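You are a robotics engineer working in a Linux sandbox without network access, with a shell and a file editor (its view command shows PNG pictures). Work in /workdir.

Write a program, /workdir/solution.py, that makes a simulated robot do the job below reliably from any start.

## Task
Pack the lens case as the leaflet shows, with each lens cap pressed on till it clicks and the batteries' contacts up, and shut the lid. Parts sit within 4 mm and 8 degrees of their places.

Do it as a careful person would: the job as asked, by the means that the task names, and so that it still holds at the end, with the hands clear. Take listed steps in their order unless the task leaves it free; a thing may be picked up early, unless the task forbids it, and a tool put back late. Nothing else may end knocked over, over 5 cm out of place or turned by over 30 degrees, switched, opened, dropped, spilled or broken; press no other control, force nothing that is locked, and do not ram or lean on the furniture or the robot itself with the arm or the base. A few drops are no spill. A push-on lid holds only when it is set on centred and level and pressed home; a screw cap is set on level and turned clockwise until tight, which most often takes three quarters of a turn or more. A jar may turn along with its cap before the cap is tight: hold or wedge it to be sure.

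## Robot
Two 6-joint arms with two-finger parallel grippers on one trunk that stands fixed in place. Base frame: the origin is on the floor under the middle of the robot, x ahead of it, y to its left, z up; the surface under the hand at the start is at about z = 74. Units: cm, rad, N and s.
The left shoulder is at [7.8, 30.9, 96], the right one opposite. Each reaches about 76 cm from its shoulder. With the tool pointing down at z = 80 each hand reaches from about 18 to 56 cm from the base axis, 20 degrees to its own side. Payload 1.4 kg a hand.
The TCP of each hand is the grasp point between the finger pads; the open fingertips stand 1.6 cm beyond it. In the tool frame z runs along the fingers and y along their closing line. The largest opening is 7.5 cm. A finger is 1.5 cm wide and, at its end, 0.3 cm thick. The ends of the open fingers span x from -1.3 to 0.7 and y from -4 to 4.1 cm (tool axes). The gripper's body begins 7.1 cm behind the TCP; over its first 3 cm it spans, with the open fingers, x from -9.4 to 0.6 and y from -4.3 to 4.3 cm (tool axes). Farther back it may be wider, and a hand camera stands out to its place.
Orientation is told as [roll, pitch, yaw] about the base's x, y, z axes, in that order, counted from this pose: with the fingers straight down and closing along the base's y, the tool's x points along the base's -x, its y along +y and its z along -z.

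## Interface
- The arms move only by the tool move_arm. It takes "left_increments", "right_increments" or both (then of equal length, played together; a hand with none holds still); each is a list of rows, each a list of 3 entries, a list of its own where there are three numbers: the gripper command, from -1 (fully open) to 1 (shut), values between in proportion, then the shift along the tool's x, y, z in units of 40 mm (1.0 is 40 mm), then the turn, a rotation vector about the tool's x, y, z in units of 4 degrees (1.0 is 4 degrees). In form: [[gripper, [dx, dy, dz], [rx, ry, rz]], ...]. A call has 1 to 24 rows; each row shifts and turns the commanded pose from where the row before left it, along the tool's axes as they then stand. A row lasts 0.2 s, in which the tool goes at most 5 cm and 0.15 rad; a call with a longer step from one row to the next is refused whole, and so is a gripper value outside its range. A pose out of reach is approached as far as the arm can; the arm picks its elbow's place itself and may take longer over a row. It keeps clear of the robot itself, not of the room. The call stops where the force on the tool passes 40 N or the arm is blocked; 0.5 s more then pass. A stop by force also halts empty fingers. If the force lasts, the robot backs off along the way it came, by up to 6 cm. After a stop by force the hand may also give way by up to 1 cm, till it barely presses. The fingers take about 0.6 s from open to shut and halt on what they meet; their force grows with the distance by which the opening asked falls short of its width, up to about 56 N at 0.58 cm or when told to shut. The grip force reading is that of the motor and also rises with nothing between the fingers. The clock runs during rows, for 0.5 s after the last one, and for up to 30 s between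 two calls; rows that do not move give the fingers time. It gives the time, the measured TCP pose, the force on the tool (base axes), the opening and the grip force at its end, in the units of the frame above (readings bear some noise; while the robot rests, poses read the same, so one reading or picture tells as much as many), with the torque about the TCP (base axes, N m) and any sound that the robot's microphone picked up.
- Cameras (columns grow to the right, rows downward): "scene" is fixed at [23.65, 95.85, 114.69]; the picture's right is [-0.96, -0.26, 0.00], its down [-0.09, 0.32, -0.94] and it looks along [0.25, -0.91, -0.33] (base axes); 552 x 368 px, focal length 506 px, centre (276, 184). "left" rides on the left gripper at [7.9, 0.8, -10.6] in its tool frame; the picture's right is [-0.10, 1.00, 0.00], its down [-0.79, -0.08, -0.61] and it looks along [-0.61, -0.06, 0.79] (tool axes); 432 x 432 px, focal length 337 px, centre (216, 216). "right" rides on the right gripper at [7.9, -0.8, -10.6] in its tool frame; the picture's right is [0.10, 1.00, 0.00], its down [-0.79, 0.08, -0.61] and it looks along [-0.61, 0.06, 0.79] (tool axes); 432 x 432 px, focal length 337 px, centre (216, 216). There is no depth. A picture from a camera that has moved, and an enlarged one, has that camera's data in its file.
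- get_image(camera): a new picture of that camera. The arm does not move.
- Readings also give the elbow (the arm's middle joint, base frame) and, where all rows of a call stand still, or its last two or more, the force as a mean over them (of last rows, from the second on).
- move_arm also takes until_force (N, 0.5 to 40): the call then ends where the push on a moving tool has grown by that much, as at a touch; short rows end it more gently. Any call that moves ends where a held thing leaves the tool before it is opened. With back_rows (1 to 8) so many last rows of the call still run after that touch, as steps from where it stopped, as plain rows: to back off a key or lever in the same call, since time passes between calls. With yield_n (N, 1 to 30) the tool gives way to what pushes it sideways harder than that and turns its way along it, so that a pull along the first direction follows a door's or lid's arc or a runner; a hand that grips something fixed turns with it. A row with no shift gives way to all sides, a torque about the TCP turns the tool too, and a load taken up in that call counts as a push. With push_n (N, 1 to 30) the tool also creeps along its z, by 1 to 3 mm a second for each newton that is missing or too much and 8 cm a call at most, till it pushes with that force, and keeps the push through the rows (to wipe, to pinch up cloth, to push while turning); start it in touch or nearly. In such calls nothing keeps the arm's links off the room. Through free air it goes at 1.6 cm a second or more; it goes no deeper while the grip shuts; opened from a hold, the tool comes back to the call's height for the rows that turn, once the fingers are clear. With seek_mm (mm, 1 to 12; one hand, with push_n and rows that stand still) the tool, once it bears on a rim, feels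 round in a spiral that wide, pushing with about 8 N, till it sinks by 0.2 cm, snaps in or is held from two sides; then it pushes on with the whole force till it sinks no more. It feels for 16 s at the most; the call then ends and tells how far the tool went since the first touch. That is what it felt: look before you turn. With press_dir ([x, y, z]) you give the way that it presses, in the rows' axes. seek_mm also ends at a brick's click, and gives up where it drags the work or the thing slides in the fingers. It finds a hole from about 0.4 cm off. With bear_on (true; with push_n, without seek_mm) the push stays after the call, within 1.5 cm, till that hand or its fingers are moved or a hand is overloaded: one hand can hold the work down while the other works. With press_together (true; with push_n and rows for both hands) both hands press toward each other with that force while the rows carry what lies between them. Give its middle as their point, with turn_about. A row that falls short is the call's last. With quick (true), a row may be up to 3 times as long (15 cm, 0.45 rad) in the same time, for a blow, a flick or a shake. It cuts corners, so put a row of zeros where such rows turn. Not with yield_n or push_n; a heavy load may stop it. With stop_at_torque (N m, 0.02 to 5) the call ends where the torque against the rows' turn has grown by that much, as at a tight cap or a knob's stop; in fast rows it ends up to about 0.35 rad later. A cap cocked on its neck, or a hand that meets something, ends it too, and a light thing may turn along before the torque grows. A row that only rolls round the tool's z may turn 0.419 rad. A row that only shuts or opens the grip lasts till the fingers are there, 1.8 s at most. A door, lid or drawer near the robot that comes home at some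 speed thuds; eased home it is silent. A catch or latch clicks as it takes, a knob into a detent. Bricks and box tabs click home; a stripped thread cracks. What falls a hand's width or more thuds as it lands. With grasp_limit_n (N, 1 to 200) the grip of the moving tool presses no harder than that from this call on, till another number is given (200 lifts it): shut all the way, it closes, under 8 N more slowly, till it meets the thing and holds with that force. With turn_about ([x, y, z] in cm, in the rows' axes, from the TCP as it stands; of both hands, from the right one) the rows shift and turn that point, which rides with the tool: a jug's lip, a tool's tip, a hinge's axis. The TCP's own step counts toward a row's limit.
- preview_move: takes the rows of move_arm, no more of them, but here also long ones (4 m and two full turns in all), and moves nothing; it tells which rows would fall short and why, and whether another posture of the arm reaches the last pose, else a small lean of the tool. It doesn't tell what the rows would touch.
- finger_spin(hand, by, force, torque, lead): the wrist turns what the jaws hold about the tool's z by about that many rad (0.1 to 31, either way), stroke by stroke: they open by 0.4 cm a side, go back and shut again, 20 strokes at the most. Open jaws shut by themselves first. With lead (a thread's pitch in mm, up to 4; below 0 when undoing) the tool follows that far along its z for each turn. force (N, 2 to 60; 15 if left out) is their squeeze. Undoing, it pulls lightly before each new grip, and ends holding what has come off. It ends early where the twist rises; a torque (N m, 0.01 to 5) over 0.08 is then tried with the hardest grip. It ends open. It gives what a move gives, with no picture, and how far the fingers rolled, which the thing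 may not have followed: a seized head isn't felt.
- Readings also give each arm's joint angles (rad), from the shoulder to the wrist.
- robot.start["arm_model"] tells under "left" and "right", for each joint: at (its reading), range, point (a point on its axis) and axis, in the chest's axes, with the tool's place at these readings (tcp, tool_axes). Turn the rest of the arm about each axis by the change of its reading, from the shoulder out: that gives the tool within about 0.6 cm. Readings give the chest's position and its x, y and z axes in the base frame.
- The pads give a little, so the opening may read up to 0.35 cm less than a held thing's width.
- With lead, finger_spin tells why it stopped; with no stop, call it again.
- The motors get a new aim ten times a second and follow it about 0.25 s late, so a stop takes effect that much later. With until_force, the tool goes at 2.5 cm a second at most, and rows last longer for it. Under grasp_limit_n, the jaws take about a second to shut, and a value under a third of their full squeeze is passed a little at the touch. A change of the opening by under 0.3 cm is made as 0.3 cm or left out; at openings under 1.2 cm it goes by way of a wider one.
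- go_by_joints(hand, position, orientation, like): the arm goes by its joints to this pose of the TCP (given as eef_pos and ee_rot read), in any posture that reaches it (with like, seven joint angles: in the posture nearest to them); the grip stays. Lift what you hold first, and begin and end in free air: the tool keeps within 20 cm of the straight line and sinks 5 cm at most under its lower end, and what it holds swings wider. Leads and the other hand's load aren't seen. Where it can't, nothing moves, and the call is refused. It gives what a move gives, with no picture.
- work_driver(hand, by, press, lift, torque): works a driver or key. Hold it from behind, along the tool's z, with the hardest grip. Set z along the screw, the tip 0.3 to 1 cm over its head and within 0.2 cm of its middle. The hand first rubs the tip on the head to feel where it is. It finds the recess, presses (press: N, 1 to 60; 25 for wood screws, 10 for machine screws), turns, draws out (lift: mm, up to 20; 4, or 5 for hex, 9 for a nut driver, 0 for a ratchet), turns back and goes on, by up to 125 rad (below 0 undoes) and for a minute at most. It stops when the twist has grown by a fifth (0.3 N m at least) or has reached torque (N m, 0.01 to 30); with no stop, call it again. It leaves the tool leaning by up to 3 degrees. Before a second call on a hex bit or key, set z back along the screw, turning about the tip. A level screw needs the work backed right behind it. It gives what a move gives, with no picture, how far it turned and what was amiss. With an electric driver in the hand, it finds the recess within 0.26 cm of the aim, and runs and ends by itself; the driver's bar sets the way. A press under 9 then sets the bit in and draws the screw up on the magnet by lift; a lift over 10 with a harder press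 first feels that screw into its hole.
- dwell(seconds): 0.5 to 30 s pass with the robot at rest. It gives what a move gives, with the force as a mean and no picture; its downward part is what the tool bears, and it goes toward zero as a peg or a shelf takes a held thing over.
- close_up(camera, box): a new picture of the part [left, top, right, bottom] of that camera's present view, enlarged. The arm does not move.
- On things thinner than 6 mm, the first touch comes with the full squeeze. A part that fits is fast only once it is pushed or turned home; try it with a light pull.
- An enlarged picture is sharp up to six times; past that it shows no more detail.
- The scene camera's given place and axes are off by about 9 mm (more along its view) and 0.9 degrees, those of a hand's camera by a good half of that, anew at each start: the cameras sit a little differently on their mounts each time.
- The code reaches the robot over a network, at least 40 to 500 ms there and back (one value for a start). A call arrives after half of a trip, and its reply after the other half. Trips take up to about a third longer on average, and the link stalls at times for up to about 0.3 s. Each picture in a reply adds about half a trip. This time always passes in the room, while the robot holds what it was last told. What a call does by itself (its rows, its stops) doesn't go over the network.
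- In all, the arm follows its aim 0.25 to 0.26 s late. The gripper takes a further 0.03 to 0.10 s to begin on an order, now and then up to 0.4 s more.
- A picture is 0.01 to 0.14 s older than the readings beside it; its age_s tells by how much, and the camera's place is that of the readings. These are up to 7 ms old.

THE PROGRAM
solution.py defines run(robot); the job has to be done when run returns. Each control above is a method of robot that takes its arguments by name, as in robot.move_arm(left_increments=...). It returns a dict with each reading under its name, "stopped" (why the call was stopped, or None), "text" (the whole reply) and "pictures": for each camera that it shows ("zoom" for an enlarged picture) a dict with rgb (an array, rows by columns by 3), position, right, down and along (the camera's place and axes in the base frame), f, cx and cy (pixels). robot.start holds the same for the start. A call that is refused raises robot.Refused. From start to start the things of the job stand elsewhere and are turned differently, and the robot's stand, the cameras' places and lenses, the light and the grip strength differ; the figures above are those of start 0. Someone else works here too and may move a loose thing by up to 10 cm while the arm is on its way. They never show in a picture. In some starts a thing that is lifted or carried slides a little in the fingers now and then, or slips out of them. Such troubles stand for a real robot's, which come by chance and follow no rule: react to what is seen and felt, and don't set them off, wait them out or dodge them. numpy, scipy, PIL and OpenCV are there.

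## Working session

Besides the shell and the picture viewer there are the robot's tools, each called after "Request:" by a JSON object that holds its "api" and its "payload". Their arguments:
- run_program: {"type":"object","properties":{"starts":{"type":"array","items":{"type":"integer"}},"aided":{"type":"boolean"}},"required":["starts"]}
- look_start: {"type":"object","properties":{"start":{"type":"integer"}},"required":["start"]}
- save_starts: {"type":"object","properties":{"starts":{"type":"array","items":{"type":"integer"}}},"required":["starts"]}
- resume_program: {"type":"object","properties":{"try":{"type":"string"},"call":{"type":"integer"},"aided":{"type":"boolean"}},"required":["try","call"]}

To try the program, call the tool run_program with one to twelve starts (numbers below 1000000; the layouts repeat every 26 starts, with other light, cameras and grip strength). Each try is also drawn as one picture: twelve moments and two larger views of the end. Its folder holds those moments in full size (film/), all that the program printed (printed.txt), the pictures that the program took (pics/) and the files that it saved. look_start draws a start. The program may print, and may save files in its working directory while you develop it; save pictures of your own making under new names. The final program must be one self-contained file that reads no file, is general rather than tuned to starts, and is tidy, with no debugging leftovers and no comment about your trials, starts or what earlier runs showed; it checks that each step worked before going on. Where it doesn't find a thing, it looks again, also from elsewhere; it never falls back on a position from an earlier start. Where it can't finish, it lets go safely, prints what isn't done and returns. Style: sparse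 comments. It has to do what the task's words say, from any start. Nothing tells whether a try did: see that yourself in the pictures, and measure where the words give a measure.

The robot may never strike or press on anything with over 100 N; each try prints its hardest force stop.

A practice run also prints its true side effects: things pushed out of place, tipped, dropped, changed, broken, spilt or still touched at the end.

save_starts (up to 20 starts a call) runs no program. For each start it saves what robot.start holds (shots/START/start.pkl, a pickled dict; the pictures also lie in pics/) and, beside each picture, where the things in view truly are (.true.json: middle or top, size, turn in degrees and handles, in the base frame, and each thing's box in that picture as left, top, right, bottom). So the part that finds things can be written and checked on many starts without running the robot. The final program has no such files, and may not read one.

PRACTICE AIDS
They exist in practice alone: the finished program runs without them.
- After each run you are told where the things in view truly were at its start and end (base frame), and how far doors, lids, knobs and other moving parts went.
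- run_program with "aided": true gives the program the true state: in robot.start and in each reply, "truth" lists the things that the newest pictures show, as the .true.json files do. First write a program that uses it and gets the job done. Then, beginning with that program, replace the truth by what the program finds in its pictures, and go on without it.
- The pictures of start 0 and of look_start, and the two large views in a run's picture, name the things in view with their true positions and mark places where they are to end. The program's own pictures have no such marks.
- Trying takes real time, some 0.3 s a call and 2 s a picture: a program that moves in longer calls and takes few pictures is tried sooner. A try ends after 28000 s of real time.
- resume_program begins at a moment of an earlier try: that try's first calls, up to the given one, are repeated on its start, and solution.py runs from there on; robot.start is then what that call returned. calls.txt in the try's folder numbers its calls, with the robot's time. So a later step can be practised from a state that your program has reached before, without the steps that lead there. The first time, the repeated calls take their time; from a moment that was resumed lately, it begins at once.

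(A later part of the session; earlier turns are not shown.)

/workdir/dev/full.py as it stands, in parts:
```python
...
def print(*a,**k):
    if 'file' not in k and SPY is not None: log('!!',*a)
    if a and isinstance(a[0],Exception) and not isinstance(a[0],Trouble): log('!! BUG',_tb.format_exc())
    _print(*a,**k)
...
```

```bash
cd /workdir; grep -B7 -A4 'met something' runs/052_start62/log.txt | cut -c1-200; grep 'MOVE' runs/052_start62/log.txt | cut -c1-150; echo; for s in 58 59; do grep 'yellow lens' runs/052_start$s/log.txt | cut -c1-150; done; grep 'green lens' runs/052_start64/log.txt | cut -c1-150;  grep 'white cap' runs/052_start65/log.txt | cut -c1-150; cat > dev/track.py <<'E'
import json,sys
last=None
for l in open(f'/workdir/runs/{sys.argv[1]}/truth.jsonl'):
    n,t,d=json.loads(l)
    if not int(sys.argv[3])<=n<=int(sys.argv[4]): continue
    v=[(x['centre'],x['yaw'],x['tilt'],x.get('now','')) for x in d if sys.argv[2] in x['name']]
    if v and v!=last: print(n,*v);last=v
E
```

```text
[265 698s] MOVE lid left 60 0.9 [-15.5  -15.     0.     0.3    0.3   -0.2    0.45   1.57]
[269 710s]   case unseen, shown 0 sight_case
[271 713s]   case unseen, shown 0 sight_case
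[280 736s]   lid 61.9 [62.1]
[280 736s] MOVE yellow cap right tilt 50 50 lean 0 0 cost 12.1 from [ 73.75 -14.51] err 0.44 aside [ 44.72 -25.96]
[284 748s]   refit yellow cap m1.00 s1.00 moved [0.04 0.33 0.29]
[289 758s] STOP stopped in row 6 (right hand): the force on the tool passed its limit at 40 N (the readings are from after the stop); the commande
[290 759s] !! the right hand met something
[290 759s] RECOVER
[294 765s]   hold s0.96 n23 w4.81 shift [-0.64 -0.01  0.76] turn [-0.07 -0.24  0.09]
[296 770s]   hold s0.96 n23 w4.81 shift [-0.63 -0.01  0.76] turn [-0.09 -0.2   0.11]
[303 782s]   refit yellow cap m0.99 s1.00 moved [0.33 0.28 0.13]
[70 148s] MOVE drag right [10.3 -4. ] [ 0.71 -0.71] 9 from [48.32 -6.67] -111 to [ 51.5  -11.01] -91
[91 218s] MOVE green lens left tilt 8 8 lean 0 0 cost 4.8 from [49.33 20.76] err 0.05 aside [46.43 23.87]
[111 282s] MOVE drag right [-10.72   4.2 ] [-1.  0.] 11 from [ 52.63 -10.61] -93 to [ 46.24 -11.65] -69
[144 389s] MOVE lid left 60 0.5 [-15.5  -15.     0.     0.3    0.    -0.2    0.45   1.57]
[158 453s] MOVE white cap left tilt 50 50 lean 0 0 cost 8.7 from [67.1   3.25] err 0.22 aside [36.7   8.37]
[186 498s] MOVE lid left 108 0.5 [-15.5  -15.     0.     0.3    0.    -0.2    0.45   1.57]
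[206 540s] MOVE white cap right tilt 8 8 lean 0 0 cost 4.6 from [37.35  7.95] err 0.15 aside [ 35.56 -28.63]
[224 607s] MOVE drag right [10.3 -4. ] [-0.38  0.92] 5 from [ 46.59 -11.64] -76 to [46.04 -7.28] -83
[242 652s] MOVE drag right [10.3 -4. ] [0.38 0.92] 7 from [45.6  -7.07] -80 to [48.16 -0.58] -80
[265 698s] MOVE lid left 60 0.9 [-15.5  -15.     0.     0.3    0.3   -0.2    0.45   1.57]
[280 736s] MOVE yellow cap right tilt 50 50 lean 0 0 cost 12.1 from [ 73.75 -14.51] err 0.44 aside [ 44.72 -25.96]
[310 803s] MOVE lid left 108 0.9 [-15.5  -15.     0.     0.3    0.3   -0.2    0.45   1.57]
[322 832s] MOVE red lens left tilt 16 16 lean 0 0 cost 1.6 from [37.34 22.25] err 0.53 SEAT
[345 871s] MOVE yellow lens left tilt 24 24 lean 0 0 cost 2.0 from [35.37 31.74] err 0.6 SEAT
[369 911s] MOVE green lens left tilt 32 32 lean 0 0 cost 3.0 from [46.56 23.82] err 0.47 SEAT
[394 954s] MOVE white lens left tilt 0 0 lean 0 0 cost 4.0 from [46.4  32.79] err 0.32 aside [35.93 20.23]
[412 986s] MOVE white lens right tilt 32 32 lean 0 0 cost 2.4 from [35.77 20.3 ] err 0.44 SEAT
[439 1031s] MOVE white cap right tilt 8 8 lean 0 0 cost 2.2 from [ 35.57 -28.62] err 0.3 SEAT
[464 1076s] MOVE green cap right tilt 16 16 lean 0 0 cost 2.6 from [ 37.38 -35.68] err 0.27 SEAT
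[485 1117s] MOVE red cap right tilt 32 32 lean 0 0 cost 3.8 from [ 52.95 -33.06] err 0.41 SEAT
[510 1164s] MOVE yellow cap right tilt 24 24 lean 0 0 cost 3.4 from [ 55.96 -21.65] err 0.01 SEAT
[545 1222s] MOVE grey filter left tilt 16 16 lean 0 0 cost 1.9 from [58.15 29.45] err 0.24 SEAT
[573 1274s] MOVE blue filter left tilt 16 16 lean 0 0 cost 1.9 from [58.12 33.74] err 0.3 SEAT
[600 1318s] MOVE orange filter left tilt 16 16 lean 0 0 cost 1.9 from [58.13 25.53] err 0.33 SEAT
[626 1360s] MOVE battery right tilt 0 0 lean 0 0 cost 1.5 from [ 46.37 -40.33] err 0.37 SEAT
[649 1400s] MOVE battery right tilt 48 48 lean 0 0 cost 6.0 from [ 69.25 -32.48] err 0.3 SEAT
[673 1442s] MOVE lid left 0 1.4 [-15.5  -15.     0.     0.3    0.3   -0.2    0.45   1.57]

[72 146s]   refit yellow lens m0.42 s0.65 moved [-0.11  0.04  0.12]
[186 369s] MOVE yellow lens left tilt 8 8 lean 0 0 cost 1.8 from [33.33 48.23] err 0.22 SEAT
[190 378s]   refit yellow lens NONE
[190 378s] !! the yellow lens is not where it was thought to be
[198 389s]   refit yellow lens m0.33 s0.55 moved [-0.18 -0.27  0.03]
[247 471s] MOVE yellow lens left tilt 16 16 lean 0 0 cost 1.9 from [33.28 48.04] err 0.04 SEAT
[251 480s]   refit yellow lens m0.27 s0.43 moved [0.1  0.42 0.1 ]
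[251 480s] !! the yellow lens is not where it was thought to be
[259 491s]   refit yellow lens m0.54 s0.67 moved [0.08 0.03 0.05]
[259 491s] MOVE yellow lens left tilt 16 16 lean 0 0 cost 1.9 from [33.29 48.39] err 0.37 SEAT
[262 496s]   refit yellow lens m0.39 s0.55 moved [0.13 0.07 0.09]
[159 326s] MOVE yellow lens right tilt 16 16 lean 0 0 cost 1.4 from [28.21 15.27] err 0.09 SEAT
[162 331s]   refit yellow lens m0.30 s0.40 moved [-0.13  0.2  -0.07]
[162 331s] !! the yellow lens is not where it was thought to be
[173 350s]   refit yellow lens m0.38 s0.73 moved [-0.13 -0.04  0.01]
[197 392s] MOVE yellow lens right tilt 16 16 lean 0 0 cost 1.4 from [28.  15.4] err 0.36 SEAT
[202 406s]   refit yellow lens m0.31 s0.40 moved [ 0.18  0.07 -0.15]
[202 406s] !! the yellow lens is not where it was thought to be
[215 431s]   refit yellow lens m0.62 s0.84 moved [-0.08 -0.27  0.13]
[250 483s] MOVE yellow lens right tilt 0 0 lean 0 0 cost 1.4 from [28.12 15.07] err 0.19 SEAT
[253 490s]   refit yellow lens m0.63 s0.84 moved [0.04 0.15 0.06]
[79 168s]   refit green lens m0.61 s0.84 moved [-0.15 -0.51  0.31]
[95 206s] MOVE green lens right tilt 32 32 lean 0 0 cost 6.3 from [60.73 -4.75] err 0.17 aside [ 46.65 -29.38]
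[98 214s]   refit green lens m0.68 s0.86 moved [ 0.16 -0.04  0.1 ]
[116 243s]   refit green lens m0.88 s0.94 moved [-0.26  0.19 -0.05]
[151 308s] MOVE green lens right tilt 0 0 lean 0 0 cost 1.0 from [ 47.08 -29.34] err 0.22 SEAT
[154 315s]   refit green lens m0.01 s0.15 moved [ 1.5  -0.77 -0.01]
[154 315s] !! the green lens is not where it was thought to be
[162 326s]   refit green lens m0.77 s0.90 moved [-0.03  0.16  0.14]
[247 456s] MOVE green lens right tilt 8 8 lean 0 0 cost 1.1 from [ 54.34 -30.25] err 0.15 SEAT
[252 469s]   refit green lens m0.73 s0.89 moved [ 0.15 -0.14 -0.06]
[67 116s]   search True [('white cap', 19.26)] leaflet True
[190 368s] MOVE white cap right tilt 8 8 lean 0 0 cost 2.1 from [ 50.53 -17.55] err 19.31 SEAT
[195 384s]   refit white cap m0.20 s0.64 moved [ 0.19 -0.07  0.  ]
[195 384s] !! the white cap is not where it was thought to be
[206 408s]   refit white cap NONE
[210 420s]   refit white cap m1.00 s1.00 moved [-0.74 -1.3   0.4 ]
[243 496s] MOVE white cap left tilt 48 48 lean 0 0 cost 9.3 from [61.56 -1.2 ] err 1.13 aside [ 25.73 -17.33]
[247 508s]   refit white cap m0.65 s0.84 moved [ 0.03 -0.83  0.37]
[264 541s]   refit white cap m0.57 s0.79 moved [0.09 0.15 0.02]
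[333 676s] MOVE white cap right tilt 8 8 lean 0 0 cost 2.1 from [ 26.07 -17.77] err 0.44 SEAT
[336 682s]   refit white cap m0.88 s0.98 moved [-0.2   0.02 -0.04]
```

```bash
cd /workdir; sed -n '/^28[1-9] /,+1p;/^29[0-9] /,+1p' runs/052_start62/trace.txt | cut -c1-330; python dev/track.py 052_start62 'yellow lens cap' 280 305; python - <<'E'
import cv2,glob,numpy as np
F=[]
for r,ns in(('052_start58',(190,251,262)),('052_start59',(162,202,253)),('052_start65',(195,)),('052_start62',(284,))):
    for n in ns: F+=glob.glob(f'runs/{r}/dbg/{n:04d}_refit*')
I=[cv2.imread(f) for f in F];cv2.imwrite('view/a.png',np.vstack([np.hstack(I[i:i+4]) for i in(0,4)]))
E
```

```text
281 741.6 left 13 at [ 18.67  42.63 105.46] off [-0.13 -0.56 -0.08] F [-0.2 -0.8 -0.9] w 7.47 {}
      q [ 0.75 -0.33  1.77  1.47  0.01 -0.01] lead [ 0.01 -0.02  0.01 -0.01  0.02  0.  ] stops so far: 4
282 742.9 right 1 at [ 19.99 -41.45 105.78] off [-0.17  0.06 -0.06] F [-1.1  0.1  0.2] w 6.81 {'grasp_limit_n': 50}
      q [-0.74 -0.3   1.74  1.48  0.    0.01] lead [-0.01 -0.01  0.02 -0.01  0.01 -0.01] stops so far: 4
283 747.7 right 20 at [ 70.09 -17.85  82.83] off [-0.17 -0.82  0.22] F [-3.1 -1.1  0.6] w 6.81 {}
      q [ 0.13  1.1   0.95  0.22 -0.34 -0.38] lead [-0.01 -0.01  0.02 -0.01  0.01 -0.01] stops so far: 4
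285 750.5 right 8 at [ 72.46 -15.26  77.98] off [0.22 0.05 0.19] F [-5.1 -1.8  1.9] w 6.81 {}
      q [ 0.16  1.34  0.67  0.22 -0.33 -0.35] lead [ 0.    0.01 -0.01 -0.   -0.   -0.  ] stops so far: 4
286 752.2 right 5 at [ 72.88 -14.94  76.56] off [-0.02 -0.12  0.5 ] F [-14.   -3.4   2.1] w 6.81 {}
      q [ 0.17  1.44  0.53  0.29 -0.33 -0.35] lead [ 0.    0.02 -0.02  0.02 -0.    0.  ] stops so far: 4
287 753.4 right 2 at [ 72.98 -14.7   76.08] off [0.08 0.12 0.02] F [-11.4  -2.2   2.9] w 6.81 {}
      q [ 0.17  1.47  0.48  0.3  -0.32 -0.34] lead [ 0.    0.04 -0.06  0.04  0.    0.01] stops so far: 4
288 755.5 right 6 at [ 73.19 -14.66  75.99] off [ 0.2   0.05 -0.08] F [4.1 0.6 1.7] w 4.81 {}
      q [ 0.17  1.49  0.44  0.32 -0.32 -0.34] lead [ 0.    0.04 -0.05  0.04  0.    0.  ] stops so far: 4
289 757.9 right 6 at [ 72.43 -14.93  74.87] off [-0.73 -0.26 -3.67] F [10.   1.7 -2.7] w 4.81 {}
      q [ 0.17  1.5   0.45  0.33 -0.32 -0.34] lead [ 0.    0.04 -0.05  0.04  0.    0.  ] stops so far: 5, the hardest at 40 N | stopped in row 6 (right hand): the force on the tool passed its limit at 40 N (the readings are from after the stop); the commanded pose is now the measured one
291 760.0 right 2 at [ 73.5  -14.66  75.97] off [1.03 0.26 1.17] F [ 2.   0.5 -0.8] w 4.81 {}
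      q [ 0.17  1.49  0.47  0.27 -0.33 -0.34] lead [ 0. -0.  0. -0.  0.  0.] stops so far: 5, the hardest at 40 N
292 762.6 right 9 at [ 73.22 -14.87  77.99] off [-0.27 -0.2  -1.  ] F [ 6.3  0.8 -0.8] w 4.81 {}
      q [ 0.17  1.44  0.48  0.33 -0.33 -0.34] lead [ 0. -0.  0. -0.  0.  0.] stops so far: 5, the hardest at 40 N
293 765.3 right 10 at [ 70.34 -16.95  86.42] off [0.23 0.21 0.43] F [11.8  1.7 -1.2] w 4.81 {}
      q [ 0.14  1.06  0.89  0.29 -0.35 -0.36] lead [ 0.   -0.01 -0.01  0.   -0.   -0.  ] stops so far: 5, the hardest at 40 N
295 770.1 right 15 at [ 53.65 -23.33  78.06] off [-0.2  -0.07 -0.13] F [ 1.9 -0.7 -0.9] w 4.81 {}
      q [ 0.    0.66  2.   -0.29 -0.55 -0.62] lead [-0.   -0.01  0.01 -0.01 -0.   -0.01] stops so far: 5, the hardest at 40 N
297 772.6 right 4 at [ 53.83 -23.14  76.88] off [-0.02  0.13  0.61] F [ 3.6 -1.6 -2.2] w 4.81 {}
      q [ 0.01  0.7   2.01 -0.34 -0.55 -0.62] lead [-0.   -0.01  0.01 -0.01 -0.   -0.  ] stops so far: 5, the hardest at 40 N
298 773.8 right 2 at [ 53.93 -23.32  76.35] off [ 0.08 -0.06  0.06] F [-1.9  0.7  1.1] w 4.81 {}
      q [-0.    0.72  1.99 -0.34 -0.56 -0.62] lead [-0.    0.01 -0.   -0.   -0.01 -0.  ] stops so far: 5, the hardest at 40 N
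299 775.9 right 7 at [ 54.36 -23.16  75.79] off [0.51 0.12 0.83] F [-2.1  0.1  3.4] w 4.81 {}
      q [ 0.    0.75  1.99 -0.39 -0.56 -0.62] lead [-0.    0.01 -0.   -0.   -0.   -0.  ] stops so far: 5, the hardest at 40 N
280 ([73.8, -14.7, 74.7], 128.0, 0, '')
288 ([74.0, -14.1, 74.7], 126.0, 0, '')
289 ([74.0, -14.1, 75.1], 126.0, 1, '')
290 ([74.5, -13.9, 74.7], 127.0, 0, '')
292 ([74.3, -13.9, 76.5], 127.0, 1, '')
293 ([72.2, -15.8, 85.0], 127.0, 0, '')
294 ([72.2, -15.8, 84.9], 127.0, 1, '')
295 ([55.4, -22.0, 76.8], 136.0, 1, '')
297 ([55.7, -22.0, 75.7], 136.0, 1, '')
298 ([55.7, -22.0, 75.2], 136.0, 1, '')
299 ([56.2, -22.0, 74.7], 136.0, 1, '')
300 ([56.4, -22.0, 74.8], 136.0, 2, '')
301 ([56.4, -21.9, 74.7], 136.0, 0, '')
```

View /workdir/view/a.png

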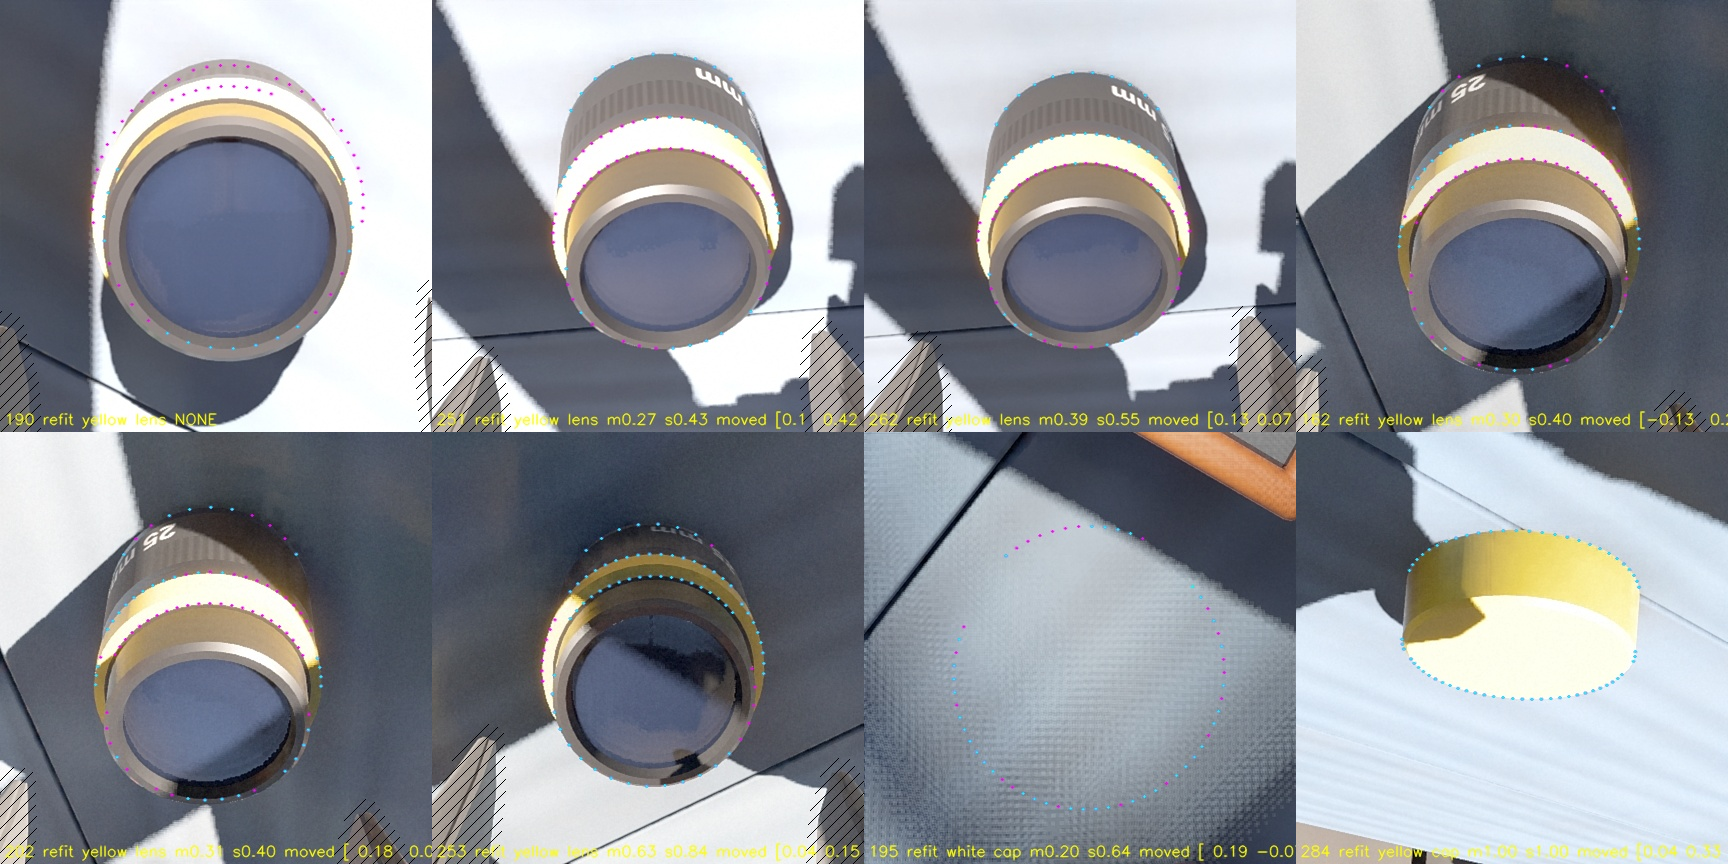

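```bash
cd /workdir; cat src/c_models.py | sed -n 1,260p
```

```text
# The things of the job. A part's frame is at the middle of its foot, the case's at the middle of its foam's top,
# with x along the hinge and y toward it.

ANY = (0, 0, 0)
ON_DARK = {'red': (1, -0.3, -0.3), 'yellow': (1, 0.8, -0.4), 'green': (-0.3, 1, 0.1), 'white': (1, 1, 1),
           'orange': (1, 0.5, -0.2), 'blue': (0, 0.4, 1), 'grey': (1, 1, 1)}
ON_TABLE = {'red': (1, -0.6, -0.4), 'yellow': (0.6, 0.4, -1), 'green': (-0.65, 1, -0.35), 'white': (1, 0.6, 0.2),
            'orange': (1, 0, -1), 'blue': (-1, 0, 1), 'grey': (-1, 0, 1), 'gold': (0.5, 0.3, -1),
            'black': (0.45, -0.25, -1)}
HUES = {'red': ((0.55, -0.15), (2, 0.1)), 'yellow': ((0.15, 0.5), (0.35, 1.6)), 'green': ((-0.4, 0.25), (-1.6, 1.4)),
        'white': ((-0.25, -0.25), (0.15, 0.15))}
LENSES = {'red': (5.5, 4.8, -10.72), 'yellow': (5.1, 5.2, -3.42), 'green': (4.7, 5.5, 3.88), 'white': (4.3, 5.8, 11.18)}
FILTERS = {'orange': -11.5, 'blue': -7.5, 'grey': -3.5}
RACK_SLOTS, RACK_FLOOR = (-4.2, 0, 4.2), 0.6
WELL_Y, SLOT_Y, POCKET_Y, POCKETS = 4.2, -3.8, -4.0, (3.5, 10.3)
FOAM, DEPTH = TABLE + 3.8, 3.0
HINGE, LID_LENGTH, LID_DEPTH = 8.9, 17.6, 4.4
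LID_OPEN, LID_AJAR = 108 * DEG, 60 * DEG
CAP_HEIGHT, CAP_DEPTH = 1.4, 1.1


def has_hue(logs, colour, within=0.3):
    """HUES gives each paint's range of (red - green, green - blue); yellow is paler still in full sun."""
    a, b = np.array(HUES[colour])
    chroma = -np.diff(logs, axis=-1) - a
    bleached = np.clip(logs.max(-1) - 0.3, 0, 0.3) * (colour == 'yellow')
    return norm(chroma - np.clip(chroma @ (b - a) / ((b - a) @ (b - a)), -bleached, 1)[..., None] * (b - a)) < within


def case_edges():
    labels = [marking(oblong(x, 0.7, -0.15, 2.65, 0.76, 0.33), ON_DARK[c]) for c, (_, _, x) in LENSES.items()]
    labels += [marking(oblong(x, -7.34, -0.15, 2.24, 0.94, 0.33), ON_DARK[c]) for c, x in FILTERS.items()]
    return Edges(*labels, marking(oblong(0, 0, -0.15, 29.98, 16.37, 0.8), (-1, -0.1, 0.5)))


def bevelled_top(radius, height, count, step):
    """The outline of a round top with a bevelled edge: either of the bevel's rims, as the view has it."""
    place, tangent, out = circle(0, 0, height, radius, count)
    bevel = unit(out + EZ)
    return (edge_rows(place - 0.12 * EZ, tangent, bevel, bevel, out, unit(step)),
            edge_rows(place - 0.12 * out, tangent, bevel, EZ, bevel - 0.07 * EZ, unit(step)))


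def lens_edges(colour, count):
    r, h = LENSES[colour][0] / 2, LENSES[colour][1]
    place, tangent, out = circle(0, 0, h - 1.3, r + 0.04, count)
    return Edges(edge_rows(place, tangent, unit(out + EZ), unit(out + 0.3 * EZ), out - 0.07 * EZ, unit(ON_TABLE[colour])),
                 side_edge(circle(0, 0, h - 2, r + 0.03, count), ON_DARK[colour]),
                 side_edge(circle(0, 0, h - 1.25, r - 0.22, count), ON_DARK[colour], -1),
                 side_edge(circle(0, 0, 0.36, r - 0.02, count // 2), ON_TABLE['black']),
                 *bevelled_top(r - 0.31, h + 0.02, count // 2, ON_TABLE['black']))


def cap_edges(colour, count, step=None):
    r, step = LENSES[colour][0] / 2, step or ON_TABLE[colour]
    return Edges(*bevelled_top(r, CAP_HEIGHT, count, step), side_edge(circle(0, 0, 0, r, count), step))


def contact_edges(spacing):
    return [marking(oblong(x, 0, 5.22, 0.4, 0.81, spacing), ON_TABLE['gold']) for x in (-0.81, 0, 0.81)]


def battery_edges(spacing, step=ON_TABLE['white']):
    return Edges(*contact_edges(spacing), top_edge(oblong(0, 0, 5.1, 3.78, 2.18, 1.6 * spacing), step),
                 side_edge(oblong(0, 0, 0.1, 3.78, 2.18, 1.6 * spacing), step))


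def battery_marks():
    """What tells a battery's ends apart: the contacts, and two lines of print near them on each broad face."""
    x, face, z = grid(span(1.3, 0.1), (-1, 1), (3.02, 4.12))
    return Edges(*contact_edges(0.2), edge_rows(np.c_[x, 1.1 * face, z], EZ, EX, face[:, None] * EY, 0 * EZ, ANY))


def rack_edges(spacing):
    outline = [edge(oblong(0, 0, z, 13, 7.2, spacing), (1, 0.2, -1)) for edge, z in ((top_edge, 2), (side_edge, 0))]
    return Edges(*outline)


def box_lines(size, spacing, least=3):
    """For each of a box's twelve edges: points, their tangent, and the two faces that meet there."""
    axes, half = np.eye(3), np.array(size) / 2
    for k, first, second in zip(*grid(range(3), (-1, 1), (-1, 1))):
        a, b = first * axes[k - 1], second * axes[k - 2]
        along = np.linspace(-0.8, 0.8, int(max(size[k] / spacing, least)))[:, None]
        yield (a + b + EZ + axes[k] * along) * half - 0.02 * (a + b), axes[k], a, b


def drum_lines(radius, heights, end, count):
    """The same for a cylinder's rim at one end, and for its side taken as count flat strips."""
    place, tangent, out = circle(0, 0, 0, radius, count)
    wide = (np.pi / count + 0.02) * tangent
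    return [(place - 0.05 * out + end * EZ, tangent, out, np.sign(end - heights[0]) * EZ)] \
        + [(place + z * EZ, EZ, out + wide, out - wide) for z in heights]


def outline_edges(lines, step):
    """Edges that count where just one of their two faces is seen."""
    return [edge_rows(place, tangent, unit(a + b), *faces[::order], unit(step)) for place, tangent, a, b in lines
            for faces in [(a - 0.1 * b, b - 0.1 * a)] for order in (1, -1)]


def box_edges(size, spacing, least=7):
    """All twelve edges of a box, each seen while one of its two faces is."""
    return Edges(*[edge_rows(place, tangent, unit(a + b), front, back, ANY)
                   for place, tangent, a, b in box_lines(size, spacing, least) for front, back in ((a, 0 * a), (b, a))])


def tumbled_edges(kind, colour, size, count, step=None):
    """A part's outline and marks as seen from any side."""
    r, h, spacing = size[0] / 2, size[2], 18 / count
    step = step or (ANY if kind == 'lens' or colour in ('', 'grey') else ON_TABLE[colour])
    if kind == 'lens':
        lines = drum_lines(r, np.arange(0.7, h - 2, 2 * spacing), 0.3, count)
        marks = outline_edges(drum_lines(r - 0.31, [h - 0.6], h - 0.05, count), ANY)
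        marks += [side_edge(circle(0, 0, h - 2, r + 0.03, count), ON_DARK[colour]), marking(circle(0, 0, h, r - 0.68, count // 2), ANY)]
        for radius, back in ((r + 0.04, EZ), (r - 0.25, -EZ)):
            place, tangent, out = circle(0, 0, h - 1.27, radius, count)
            marks.append(edge_rows(place, tangent, unit(EZ - 0.3 * out), out, back, unit(ON_DARK[colour])))
    elif kind == 'cap':
        lines = drum_lines(r, [0.45], 0.03, count) + drum_lines(r, [0.95], h - 0.05, count)
        place, tangent, out = circle(0, 0, h - 0.1, r - 0.04, count // 2)
        marks = [edge_rows(*circle(0, 0, 0, r - 0.3, count), -EZ, 0 * EZ, ANY), edge_rows(place, tangent, unit(out - EZ), out, -EZ, ANY)]
    elif kind == 'filter':
        lines, window = box_lines(size, spacing), Edges(marking(oblong(0, 0, 0.2, 3.5, 3.5, spacing), -np.array(ON_DARK[colour])))
        marks = [window.moved(shift(z=h / 2) @ turn(1, angle)) for angle in (np.pi / 2, -np.pi / 2)]
    else:
        return Edges(box_edges(size - 0.06, spacing, 3).moved(shift(z=0.03)))
    return Edges(*outline_edges(lines, step), *marks)


def finger_edges():
    outer = np.array([[0.64, 3.945, 1.6], [0.655, 4.42, -1.16], [0.685, 5.76, -4.41]])
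    inner = np.array([[0.48, 3.742, 1.6], [-0.53, 3.75, 1.63], [-1.83, 3.77, 0.26], [-4.94, 3.96, -3.32]])
    lines = [(a, b, 8, EY) for a, b in zip(outer, outer[1:])] + [(a, b, 6, -EY) for a, b in zip(inner, inner[1:])]
    rows = []
    for mirror in ([1, 1, 1], [1, -1, 1]):
        for a, b, count, out in lines + [(outer[0], inner[0], 3, EZ)]:
            place = a + (b - a) * np.linspace(0.15, 0.85, count)[:, None]
            rows.append(edge_rows(place * mirror, unit(b - a) * mirror, out * mirror, unit(EX - EZ), 0 * EZ,
                                  unit([-0.7, -1, -1.3])))
    return Edges(*rows)


def gripper_hulls(width):
    """Convex pieces of the gripper as its own camera sees it, in the tool frame."""
    front = [[0.65, 0.2, 1.63], [0.6, 0, 1.63], [-0.55, 0, 1.65], [-1.85, 0, 0.3], [-3.1, 0.05, -1.2], [0.67, 0.7, -1.2]]
    back = [[-3.1, 0.05, -1.2], [0.67, 0.7, -1.2], [-5, 0.2, -3.3], [-9.5, 0.4, -4.3], [0.7, 2.8, -5.8], [0.7, 0.3, -6.5]]
    hulls = [(np.array(piece) + [0, width / 2, 0]) * [1, sign, 1] for piece in (front, back) for sign in (1, -1)]
    return hulls + [np.c_[tuple(grid([0.8, -9.5], [-6.5, 6.5], [-5.9, -10]))]]


def lid_edges():
    """The lid's outline against whatever lies beyond it, and its label."""
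    rows = [edge_rows(place - HINGE * EY, tangent, unit(a + b), *faces, unit(ON_TABLE['orange']))
            for place, tangent, a, b in box_lines((31, 17.4, 3.9), 1.0) if (a + b)[1] < 1 for faces in ((a, b), (b, a))]
    return Edges(*rows, marking(oblong(0, 0.2 - HINGE, 3.9, 10.15, 3.05, 0.6), ON_TABLE['blue']))


CASE_EDGES, FINGER_EDGES, LID_EDGES = case_edges(), finger_edges(), lid_edges()


class Solid:
    """A box, given by its pose and its ranges, whose upright corners are rounded by radius."""

    def __init__(self, pose, xs, ys, zs, radius=0.0, owner=None):
        ranges = np.array([xs, ys, zs], float)
        self.pose, self.half = pose @ shift(*ranges.mean(1)), np.ptp(ranges, axis=1) / 2
        self.radius, self.owner, self.inverse = float(radius), owner, inv(self.pose)
        self.core, self.reach = (self.half - [radius, radius, 0])[:, None], np.abs(self.pose[:3, :3]) @ self.half

    def distance(self, points):
        shape, inverse = points.shape[:-1], self.inverse.astype(points.dtype)
        x, y, z = np.abs(inverse[:3, :3] @ points.reshape(-1, 3).T + inverse[:3, 3:]) - self.core.astype(points.dtype)
        side = np.sqrt(np.maximum(x, 0) ** 2 + np.maximum(y, 0) ** 2) + np.minimum(np.maximum(x, y), 0) - self.radius
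        return (np.sqrt(np.maximum(side, 0) ** 2 + np.maximum(z, 0) ** 2) + np.minimum(np.maximum(side, z), 0)).reshape(shape)

    def corners(self, margin=0.0):
        if self.radius:
            return apply(self.pose, np.vstack([circle(0, 0, z * self.half[2], self.radius + margin, 20)[0] for z in (-1, 1)]))
        return apply(self.pose, np.c_[tuple(grid(*[(-h, h) for h in self.half + [margin, margin, 0]]))])

    def blocks(self, eye, points, margin=0.0):
        a, b = [p @ self.inverse[:3, :3].T + self.inverse[:3, 3] for p in (eye, points)]
        half = self.half + margin - [0.1 * self.radius, 0.1 * self.radius, 0]
        ray = np.where(np.abs(b - a) < 1e-9, 1e-9, b - a)
        near, far = (-half - a) / ray, (half - a) / ray
        return np.maximum(np.minimum(near, far).max(-1), 0) < np.minimum(np.maximum(near, far).min(-1), 0.995)


def lid_frame(case, angle):
    """At the hinge, with the shut lid lying along -y and rising along z."""
    return case @ shift(y=HINGE) @ turn(0, -angle)


def case_solids(case, angle=LID_OPEN):
    lid = lid_frame(case, angle)
    return [Solid(case, (-15.5, 15.5), (-8.7, 8.9), (-3.8, 0), owner='case'),
            Solid(case, (-4.8, 4.8), (-11.4, -8.7), (-2.8, -0.6), owner='case'),
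            Solid(lid, (-15.5, 15.5), (-LID_LENGTH, 0), (0, LID_DEPTH), owner='lid'),
            Solid(lid, (-2, 2), (-LID_LENGTH - 0.6, -LID_LENGTH), (-1.2, 1.5), owner='lid')]


class Thing:
    """A loose thing. Its pose is None while it hasn't been found. Once packed it has a seat in the case's frame;
    in the rack, a slot in the rack's. A part that may not be standing upright on either counts as tumbled."""

    def __init__(self, kind, colour, size, model, rough, gap, period=0.0):
        self.kind, self.colour, self.size = kind, colour, np.array(size, float)
        self.model, self.rough, self.gap, self.period = model, rough, gap, period
        self.name, self.middle = f'{colour} {kind}'.strip(), shift(z=size[2] / 2)
        self.close = cap_edges(colour, 64, ANY) if kind == 'cap' else battery_edges(0.2, ANY) if kind == 'battery' else model
        self.pose, self.last_pose, self.seat, self.slot, self.tumbled, self.failures = None, None, None, None, False, 0

    def any_side(self, count, step=None):
        return tumbled_edges(self.kind, self.colour, self.size, count, step)

    def attitudes(self):
        """Poses of all kinds about the origin as the middle."""
        yaw, lean, spin = grid(np.arange(0, 360, 15), np.arange(0, 181, 22.5), np.arange(0, 180 if self.period else 1, 30))
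        distinct = (lean % 180 > 0) | (spin == 0) & (yaw < 180 * bool(self.period) + 1)
        return (turn(2, yaw * DEG) @ turn(1, lean * DEG) @ turn(2, spin * DEG) @ inv(self.middle))[distinct]

    def lowest(self, poses):
        return apply(poses, self.solid(shift()).corners())[..., 2].min(-1)

    def solid(self, pose=None):
        x, y, z = self.size
        return Solid(self.pose if pose is None else pose, (-x / 2, x / 2), (-y / 2, y / 2), (0, z),
                     0.0 if self.period else x / 2, self)

    def seats(self):
        if self.kind == 'battery':
            return [shift(x, POCKET_Y, -DEPTH) for x in POCKETS]
        if self.kind == 'filter':
            return [shift(FILTERS[self.colour], SLOT_Y, -DEPTH)]
        _, height, x = LENSES[self.colour]
        return [shift(x, WELL_Y, (height - CAP_DEPTH) * (self.kind == 'cap') - DEPTH)]

    def plausible(self, view, poses):
        """Those of the poses at which a point or two of the thing would have about the right colour."""
        if self.kind == 'cap':
            return poses[has_hue(view.colours(shift(z=CAP_HEIGHT), poses[:, :3, 3]), self.colour, 0.45)]
        if self.kind == 'lens' and self.colour != 'white':
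            toward = unit((view.pose[:3, 3] - poses[:, :3, 3]) * [1, 1, 0]) * (self.size[0] / 2 - 0.05)
            return poses[np.any([has_hue(view.colours(shift(z=self.size[2] - drop), poses[:, :3, 3] + toward * out),
                                         self.colour, 0.4) for drop, out in ((1.4, 1), (1.1, 0.9), (1.7, 1.1))], 0)]
        if self.kind == 'rack':
            logs = [view.colours(shift(x, y, 2), poses[:, :3, 3]) for x, y in zip(*grid(span(2, 2), span(2, 2)))]
            poses = poses[np.sum([log[:, 0] > log[:, 2] + 0.1 for log in logs], 0) >= 4]
        if self.kind == 'battery':
            gold = [view.colours(shift(x, y, 5.2), poses[:, :3, 3]) @ unit(ON_TABLE['gold'])
                    for x, y in ((0, 0), (0.7, 0.7), (-0.7, 0.7), (0.7, -0.7), (-0.7, -0.7))]
            poses = poses[gold[0] > np.sort(gold[1:], 0)[2] + 0.08]
        return (poses[:, None] @ turn(2, np.arange(0, self.period + 0.01, 0.21))).reshape(-1, 4, 4)

    def shows_paint(self, view, pose):
        """False where the picture shows another colour on a cap, or on the near side of a lens's ring."""
        if self.period:
```

```bash
cd /workdir; cat src/b_edges.py; cat dev/lib.py
```

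```text
# Pictures, and models made of edge points that are matched against them.

def lookup(image, u, v):
    u, v = np.atleast_2d(u - 0.5).astype(np.float32), np.atleast_2d(v - 0.5).astype(np.float32)
    return cv2.remap(image, u, v, cv2.INTER_LINEAR, borderValue=(np.nan,) * 4)


class View:
    """A hand camera's picture as log colour; what the gripper hides is NaN."""

    def __init__(self, picture, arm):
        self.arm, self.q, self.width = arm, arm.q.copy(), arm.width
        self.f, self.centre = picture['f'], np.array([picture['cx'], picture['cy']])
        rgb = np.asarray(picture['rgb'], np.float32)
        self.size = np.array(rgb.shape[1::-1])
        self.log = cv2.GaussianBlur(np.log((rgb + 12) / (330 - rgb)), (0, 0), 0.7)

    @property
    def tool(self):
        return self.arm.tool_at(self.q)

    @property
    def pose(self):
        return self.tool @ self.arm.mount

    def pixels(self, points):
        depth = np.where(points[..., 2:] > 1, points[..., 2:], np.nan)
        return points[..., :2] / depth * self.f + self.centre

    def hide(self, corners, margin):
        """Blanks the outline of a convex body whose corners are given in the camera's frame."""
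        points = corners[:, :2] / np.maximum(corners[:, 2:], 0.5) * self.f + self.centre
        hull = cv2.convexHull(np.clip(points, -2e4, 2e4).astype(np.int32))
        mask = np.zeros(self.log.shape[:2], np.uint8)
        cv2.fillConvexPoly(mask, hull, 1)
        cv2.polylines(mask, [hull], True, 1, max(1, int(2 * margin * self.f)))
        self.log[mask > 0] = np.nan

    def hide_gripper(self, margin=0.012):
        for hull in gripper_hulls(self.width):
            self.hide(apply(inv(self.arm.mount), hull), margin)

    def without(self, solids):
        view = copy.copy(self)
        view.log = self.log.copy()
        for solid in solids:
            view.hide(apply(inv(self.pose), solid.corners()), 0.01)
        return view

    def colours(self, T, points):
        """Log colour at points of a model whose pose in the world is T."""
        uv = np.nan_to_num(self.pixels(apply(inv(self.pose) @ T, points)), nan=-9)
        chunks = [lookup(self.log, *uv[k:k + 30000].T)[0] for k in range(0, len(uv), 30000)]
        return np.vstack(chunks + [np.zeros((0, 3))])


class Edges:
    """Each point has a place, a tangent, a way outward, a face that must be seen, one that must not,
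    and the colour step expected from outside to inside (zero where any step will do)."""

    def __init__(self, *pieces):
        self.rows = np.vstack(pieces)
        self.place, self.tangent, self.out, self.front, self.back, self.step = np.split(self.rows, 6, 1)

    def moved(self, T):
        return edge_rows(apply(T, self.place), *[v @ T[:3, :3].T for v in (self.tangent, self.out, self.front, self.back)],
                         self.step)

    def facing(self, eye):
        ray = unit(eye[..., None, :] - self.place)
        return ((ray * self.front).sum(-1) > 0.12) & ((ray * self.back).sum(-1) <= 0.05)


def edge_rows(*columns):
    return np.hstack(np.broadcast_arrays(*[np.atleast_2d(c) for c in columns]))


def circle(x, y, z, radius, count):
    a = np.arange(count) * 2 * np.pi / count
    out = np.c_[np.cos(a), np.sin(a), 0 * a]
    return out * radius + [x, y, z], np.cross(EZ, out), out


def oblong(x, y, z, length, width, spacing):
    parts = []
    for out, half, across in ((EX, length, width), (EY, width, length)):
        count = max(1, int(round(across / spacing)))
        along = (np.arange(count)[:, None] + 0.5 - count / 2) / count * (across - 0.1)
        for sign in (1, -1):
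            tangent = np.cross(EZ, sign * out)
            parts.append(edge_rows([x, y, z] + sign * out * half / 2 + along * tangent, tangent, sign * out))
    return np.split(np.vstack(parts), 3, 1)


def marking(curve, step):
    return edge_rows(*curve, EZ, 0 * EZ, unit(step))


def top_edge(curve, step):
    place, tangent, out = curve
    return edge_rows(place, tangent, unit(out + EZ), EZ, out, unit(step))


def side_edge(curve, step, inside=1):
    """A level line on an upright face; inside is +1 where the inside lies above it."""
    place, tangent, out = curve
    return edge_rows(place, tangent, inside * unit(out - EZ), out, 0 * EZ, unit(step))


def match(view, model, poses, gap):
    """For each pose in the world, how well the picture shows the model's steps, from -1 to 1."""
    if not len(poses):
        return np.zeros(0)
    channels, which = np.unique(model.step, axis=0, return_inverse=True)
    blur = max(0.3, 0.4 * gap * view.f / np.median(norm(poses[::17, :3, 3] - view.pose[:3, 3])))
    images = [cv2.GaussianBlur(view.log @ c.astype(np.float32) if c.any() else view.log, (0, 0), blur) for c in channels]
    lens = np.array([[view.f, 0, view.centre[0], 0], [0, view.f, view.centre[1], 0], [0, 0, 1, 0]])
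    sums = []
    for start in range(0, len(poses), 2000):
        T = inv(view.pose) @ poses[start:start + 2000]
        P, eye = (lens @ T).astype(np.float32), inv(T)[:, :3, 3]
        eye = (eye / norm(eye)[:, None]).astype(np.float32)
        total, count, due = np.zeros((3, len(T)))
        for k, image in enumerate(images):
            pick = which.ravel() == k
            sides = []
            for sign in (-1, 1):
                X = np.c_[model.place[pick] + sign * gap * model.out[pick], np.ones(pick.sum())].T.astype(np.float32)
                depth = 1 / np.maximum(P[:, 2] @ X, 1e-3)
                sides.append(lookup(image, P[:, 0] @ X * depth, P[:, 1] @ X * depth))
            step = sides[0] - sides[1] if image.ndim == 2 else 0.6 * norm(sides[0] - sides[1]) - 0.05
            facing = (eye @ model.front[pick].T.astype(np.float32) > 0.12) \
                & (eye @ model.back[pick].T.astype(np.float32) <= 0.05)
            seen = facing & (step == step)
            total += np.where(seen, np.clip(step * 3.3, -1, 1), 0).sum(1)
            count += seen.sum(1)
            due += facing.sum(1)
        sums.append([total, count, due])
    total, count, due = np.hstack(sums)
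    return total / (0.65 * count + 0.35 * np.maximum(due, 0.8 * due.max()) + 1e-6)


def find_edges(view, model, T, reach):
    """Looks up to reach (cm) across each edge of the model, posed at T in the camera's frame."""
    index = np.flatnonzero(model.facing(inv(T)[:3, 3]))
    X = apply(T, model.place[index])
    uv = view.pixels(X)
    along = unit(view.pixels(X + 0.01 * model.tangent[index] @ T[:3, :3].T) - uv)
    normal = np.c_[-along[:, 1], along[:, 0]]
    normal *= np.sign(((view.pixels(X + 0.01 * model.out[index] @ T[:3, :3].T) - uv) * normal).sum(1))[:, None]
    keep = np.all((uv > 0) & (uv < view.size), 1) & np.isfinite(normal[:, 0])
    index, X, uv, normal = index[keep], X[keep], uv[keep], normal[keep]
    if not len(index):
        return index, uv, normal, np.zeros(0, bool)
    pixels = np.maximum(reach * view.f / X[:, 2], 2.0)
    pitch = np.maximum(pixels / 14, 0.5)
    offsets = np.arange(-17, 18) * pitch[:, None]
    line = lookup(view.log, uv[:, :1] + offsets * normal[:, :1], uv[:, 1:] + offsets * normal[:, 1:])
    step, offsets = line[:, :-4] - line[:, 4:], offsets[:, 3:-3]
    clear = np.isfinite(step[:, 11:20, 0]).all(1)
    step = np.nan_to_num(step)
    size, wanted = norm(step), model.step[index]
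    strength = np.where(wanted.any(1)[:, None], (step * wanted[:, None]).sum(2), size)
    before, peak, after = strength[:, :-2], strength[:, 1:-1], strength[:, 2:]
    chroma = np.abs(wanted.sum(1))[:, None] < 0.9
    good = (peak >= before) & (peak > after) & (peak > 0.09) & (np.abs(offsets) <= pixels[:, None]) \
        & (peak > np.where(chroma, 0.15, 0.6) * size[:, 1:-1])
    merit = good * np.sqrt(np.abs(peak)) * np.exp(-0.7 * (offsets / pixels[:, None]) ** 2)
    at = np.arange(len(index)), merit.argmax(1)
    fine = 0.5 * (before[at] - after[at]) / np.minimum(before[at] - 2 * peak[at] + after[at], -1e-6)
    found = uv + (offsets[at] + np.clip(fine, -1, 1) * pitch)[:, None] * normal
    return index[clear], found[clear], normal[clear], good[at][clear]


class Fit:
    """Moves a model from the pose T (camera frame) onto the picture's edges. The pose is expected at
    prior, with the covariance doubt along and about the model's axes."""

    def __init__(self, view, model, T, reaches, doubt, prior=None):
        prior, firmness = T if prior is None else prior, np.linalg.inv(doubt)
        self.info = np.zeros((6, 6))
        for reach in reaches:
            self.support, self.count, self.seen, self.index = 0.0, 0, 0.0, []
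            index, found, normal, good = find_edges(view, model, T, reach)
            if good.sum() < 6:
                break
            place, found, normal = model.place[index[good]], found[good], normal[good]
            for _ in range(3):
                X = apply(T, place)
                scale = view.f / X[:, 2]
                error = np.nan_to_num(((found - view.pixels(X)) * normal).sum(1), nan=99)
                push = np.c_[normal, -(normal * X[:, :2]).sum(1) / X[:, 2]] * scale[:, None] @ T[:3, :3]
                J = np.c_[push, np.cross(place, push)]
                weight = 0.5 / (np.maximum(reach * scale / 3, 0.6) ** 2 + error ** 2)
                self.info = J.T @ (J * weight[:, None])
                pull = J.T @ (weight * error) - firmness @ to_twist(inv(prior) @ T)
                T = T @ from_twist(np.linalg.solve(self.info + firmness, pull))
            self.index = index[good][np.abs(error) < np.maximum(0.05 * scale, 0.9)]
            self.count = len(self.index)
            self.support = self.count / len(index)
            self.seen = len(index) / max(1, model.facing(inv(T)[:3, 3]).sum())
        self.pose, self.world = T, view.pose @ T
        self.doubt = np.linalg.inv(self.info + firmness)


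def doubt(*sigma):
    return np.diag(np.square(sigma))


def outer_doubt(T, *sigma):
    """The same for a model at the pose T, given along and about the outer frame's axes."""
    R = np.kron(np.eye(2), T[:3, :3])
    return R.T @ doubt(*sigma) @ R


def climb(view, model, poses, middle, steps):
    """Moves each pose to the best of random ones near it, by steps (cm, rad) that shrink. Square poses stay square."""
    for move, swing in steps:
        twists = RANDOM.normal(size=(80, 6)) * np.repeat([move, swing], 3) * np.linspace(0, 1.5, 80)[:, None]
        changes = np.where(is_square(poses)[:, None, None, None], from_twist(twists * [1, 1, 1, 0, 0, 1]), from_twist(twists))
        pivots = shift(*(poses @ middle)[:, :3, 3].T)[:, None]
        trials = pivots @ changes @ inv(pivots) @ poses[:, None]
        scores = match(view, model, trials.reshape(-1, 4, 4), 0.8 * move).reshape(len(poses), -1)
        poses = trials[np.arange(len(poses)), scores.argmax(1)]
    return poses, scores.max(1)
import sys,glob,pickle,json,time
sys.path.insert(0,'/workdir/dev')
import numpy as np
from common import sheet,camR,load,loadpic
for _f in sorted(glob.glob('/workdir/src/[a-y]_*.py')): exec(compile(open(_f).read(),_f,'exec'))
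np.set_printoptions(precision=3,suppress=True,linewidth=170)
SIDE={'left':1,'right':-1}
def rq(h,a):
    s=SIDE[h];return np.array([-s*a[0],a[1],a[3],a[4],-s*(a[5]-np.pi/2),-s*a[6]])
class FakeArm:
    def __init__(s,h): s.side=SIDE[h];s.name=h;s.dq=np.zeros(6);s.mount=camera_mount(s.side);s.q=np.zeros(6);s.width=7.5
    def tool_at(s,q): return fk(s.side,q+s.dq)
    def view(s,l):
        s.q=rq(s.name,l['read'][s.name+'_joint angles']);s.width=l['read'][s.name+'_gripper_width'];v=View(l['pic'],s);v.rgb=l['pic']['rgb'];return v
def draw(v,items,k=1,g=0.7):
    im=(255*(v.rgb/255.)**g).astype(np.uint8);im=cv2.resize(im,None,fx=k,fy=k,interpolation=cv2.INTER_CUBIC)
    for m,T,col in items:
        uv=v.pixels(apply(T,m.place[m.facing(inv(T)[:3,3])]))
        for p in uv[np.isfinite(uv[:,0])]:
            if abs(p).max()<3000: cv2.circle(im,(int((p[0]*k-.5)*16),int((p[1]*k-.5)*16)),14,col,-1,16,4)
    return im
def survey_log(s):
    f=glob.glob(f'/workdir/runs/009_start{s}/log.pkl')+glob.glob(f'/workdir/runs/011_start{s}/log.pkl')
    return pickle.load(open(f[0],'rb')) if f else None
def truth_db():
    import os
    if os.path.exists('/workdir/dev/truth.json'): return {int(k):v for k,v in json.load(open('/workdir/dev/truth.json')).items()}
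    D={}
    for s in range(26):
        th={}
        for t in load(s)[1]+[t for l in survey_log(s) or [] for t in l['truth']]: th[(t['name'],round(t['centre'][0]),round(t['centre'][1]))]=t
        D[s]=list(th.values())
    json.dump(D,open('/workdir/dev/truth.json','w'));return D
import copy
class CalArm(FakeArm):
    def __init__(s,h,cal): s.side=SIDE[h];s.name=h;s.cal=cal
    def tool_at(s,q): return s.cal.tool(s.side,q)
    @property
    def mount(s): return s.cal.mount(s.side)
def true_case(th):
    c=[t for t in th if t['name']=='lens case'][0];return flat(*c['centre'][:2],c['yaw']*DEG,FOAM)@shift(y=1.3)
def surveyed(s,verbose=False):
    A=survey_log(s);w=World();V=[];w.F=[]
    for h in('right','left'):
        a=CalArm(h,w.calibration);L=[a.view(l) for l in A if l['cam']==h];m=copy.copy(L[0]);m.log=np.mean([x.log for x in L],0)
        if not w.see_fingers(m): print('no fingers',h)
        for v in L: v.hide_gripper()
        V+=L;w.F.append(m)
    return w,V
def tname(t): return {'lens':f'{t.colour}-ringed lens','cap':f'{t.colour} lens cap','battery':'camera battery','rack':'filter rack','filter':f'{t.colour} filter'}[t.kind]
def calibrated(s):
    w,V=surveyed(s);w.calibration.x,w.calibration.P,_=pickle.load(open(f'/tmp/cal{s}.pkl','rb'));w.case_known=True
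    th=truth_db()[s];G=w.case@inv(true_case(th));T={}
    for t in th: T.setdefault(t['name'],[]).append(G@flat(*t['centre'][:2],t.get('yaw',0)*DEG))
    return w,V,T
def load_view(fn):
    d=pickle.load(open(fn,'rb'));w=World();w.calibration.x=d['x'];w.case_known=True;w.lid=d['lid']
    for t,(p,k) in zip(w.parts+[w.rack],d['things']): t.pose,t.seat=p,k
    for t,e in zip(w.parts+[w.rack],d.get('extra',[])): t.slot,t.tumbled,t.last_pose=e
    w.leaflet=d.get('leaflet')
    a=CalArm('left' if d['side']>0 else 'right',w.calibration);a.q=d['q'];a.width=d['width'];rgb=cv2.imdecode(d['png'],1)
    v=View(dict(f=d['f'],cx=d['centre'][0],cy=d['centre'][1],rgb=rgb),a);v.rgb=rgb;v.hide_gripper();v.n=int(fn.split('/')[-1][:4])
    d['thing']=next((t for t in w.parts+[w.rack] if t.name==d.get('part') and (t.kind!='battery' or 'seat' not in d or np.array_equal(t.seat,d['seat']))),None)
    return d,w,v
def tile(ims,c=4,fn='a'):
    ims=list(ims);c=min(c,len(ims));ims+=[ims[0]*0]*(-len(ims)%c);cv2.imwrite(f'/workdir/view/{fn}.png',np.vstack([np.hstack(ims[i:i+c]) for i in range(0,len(ims),c)])[...,::-1])
```

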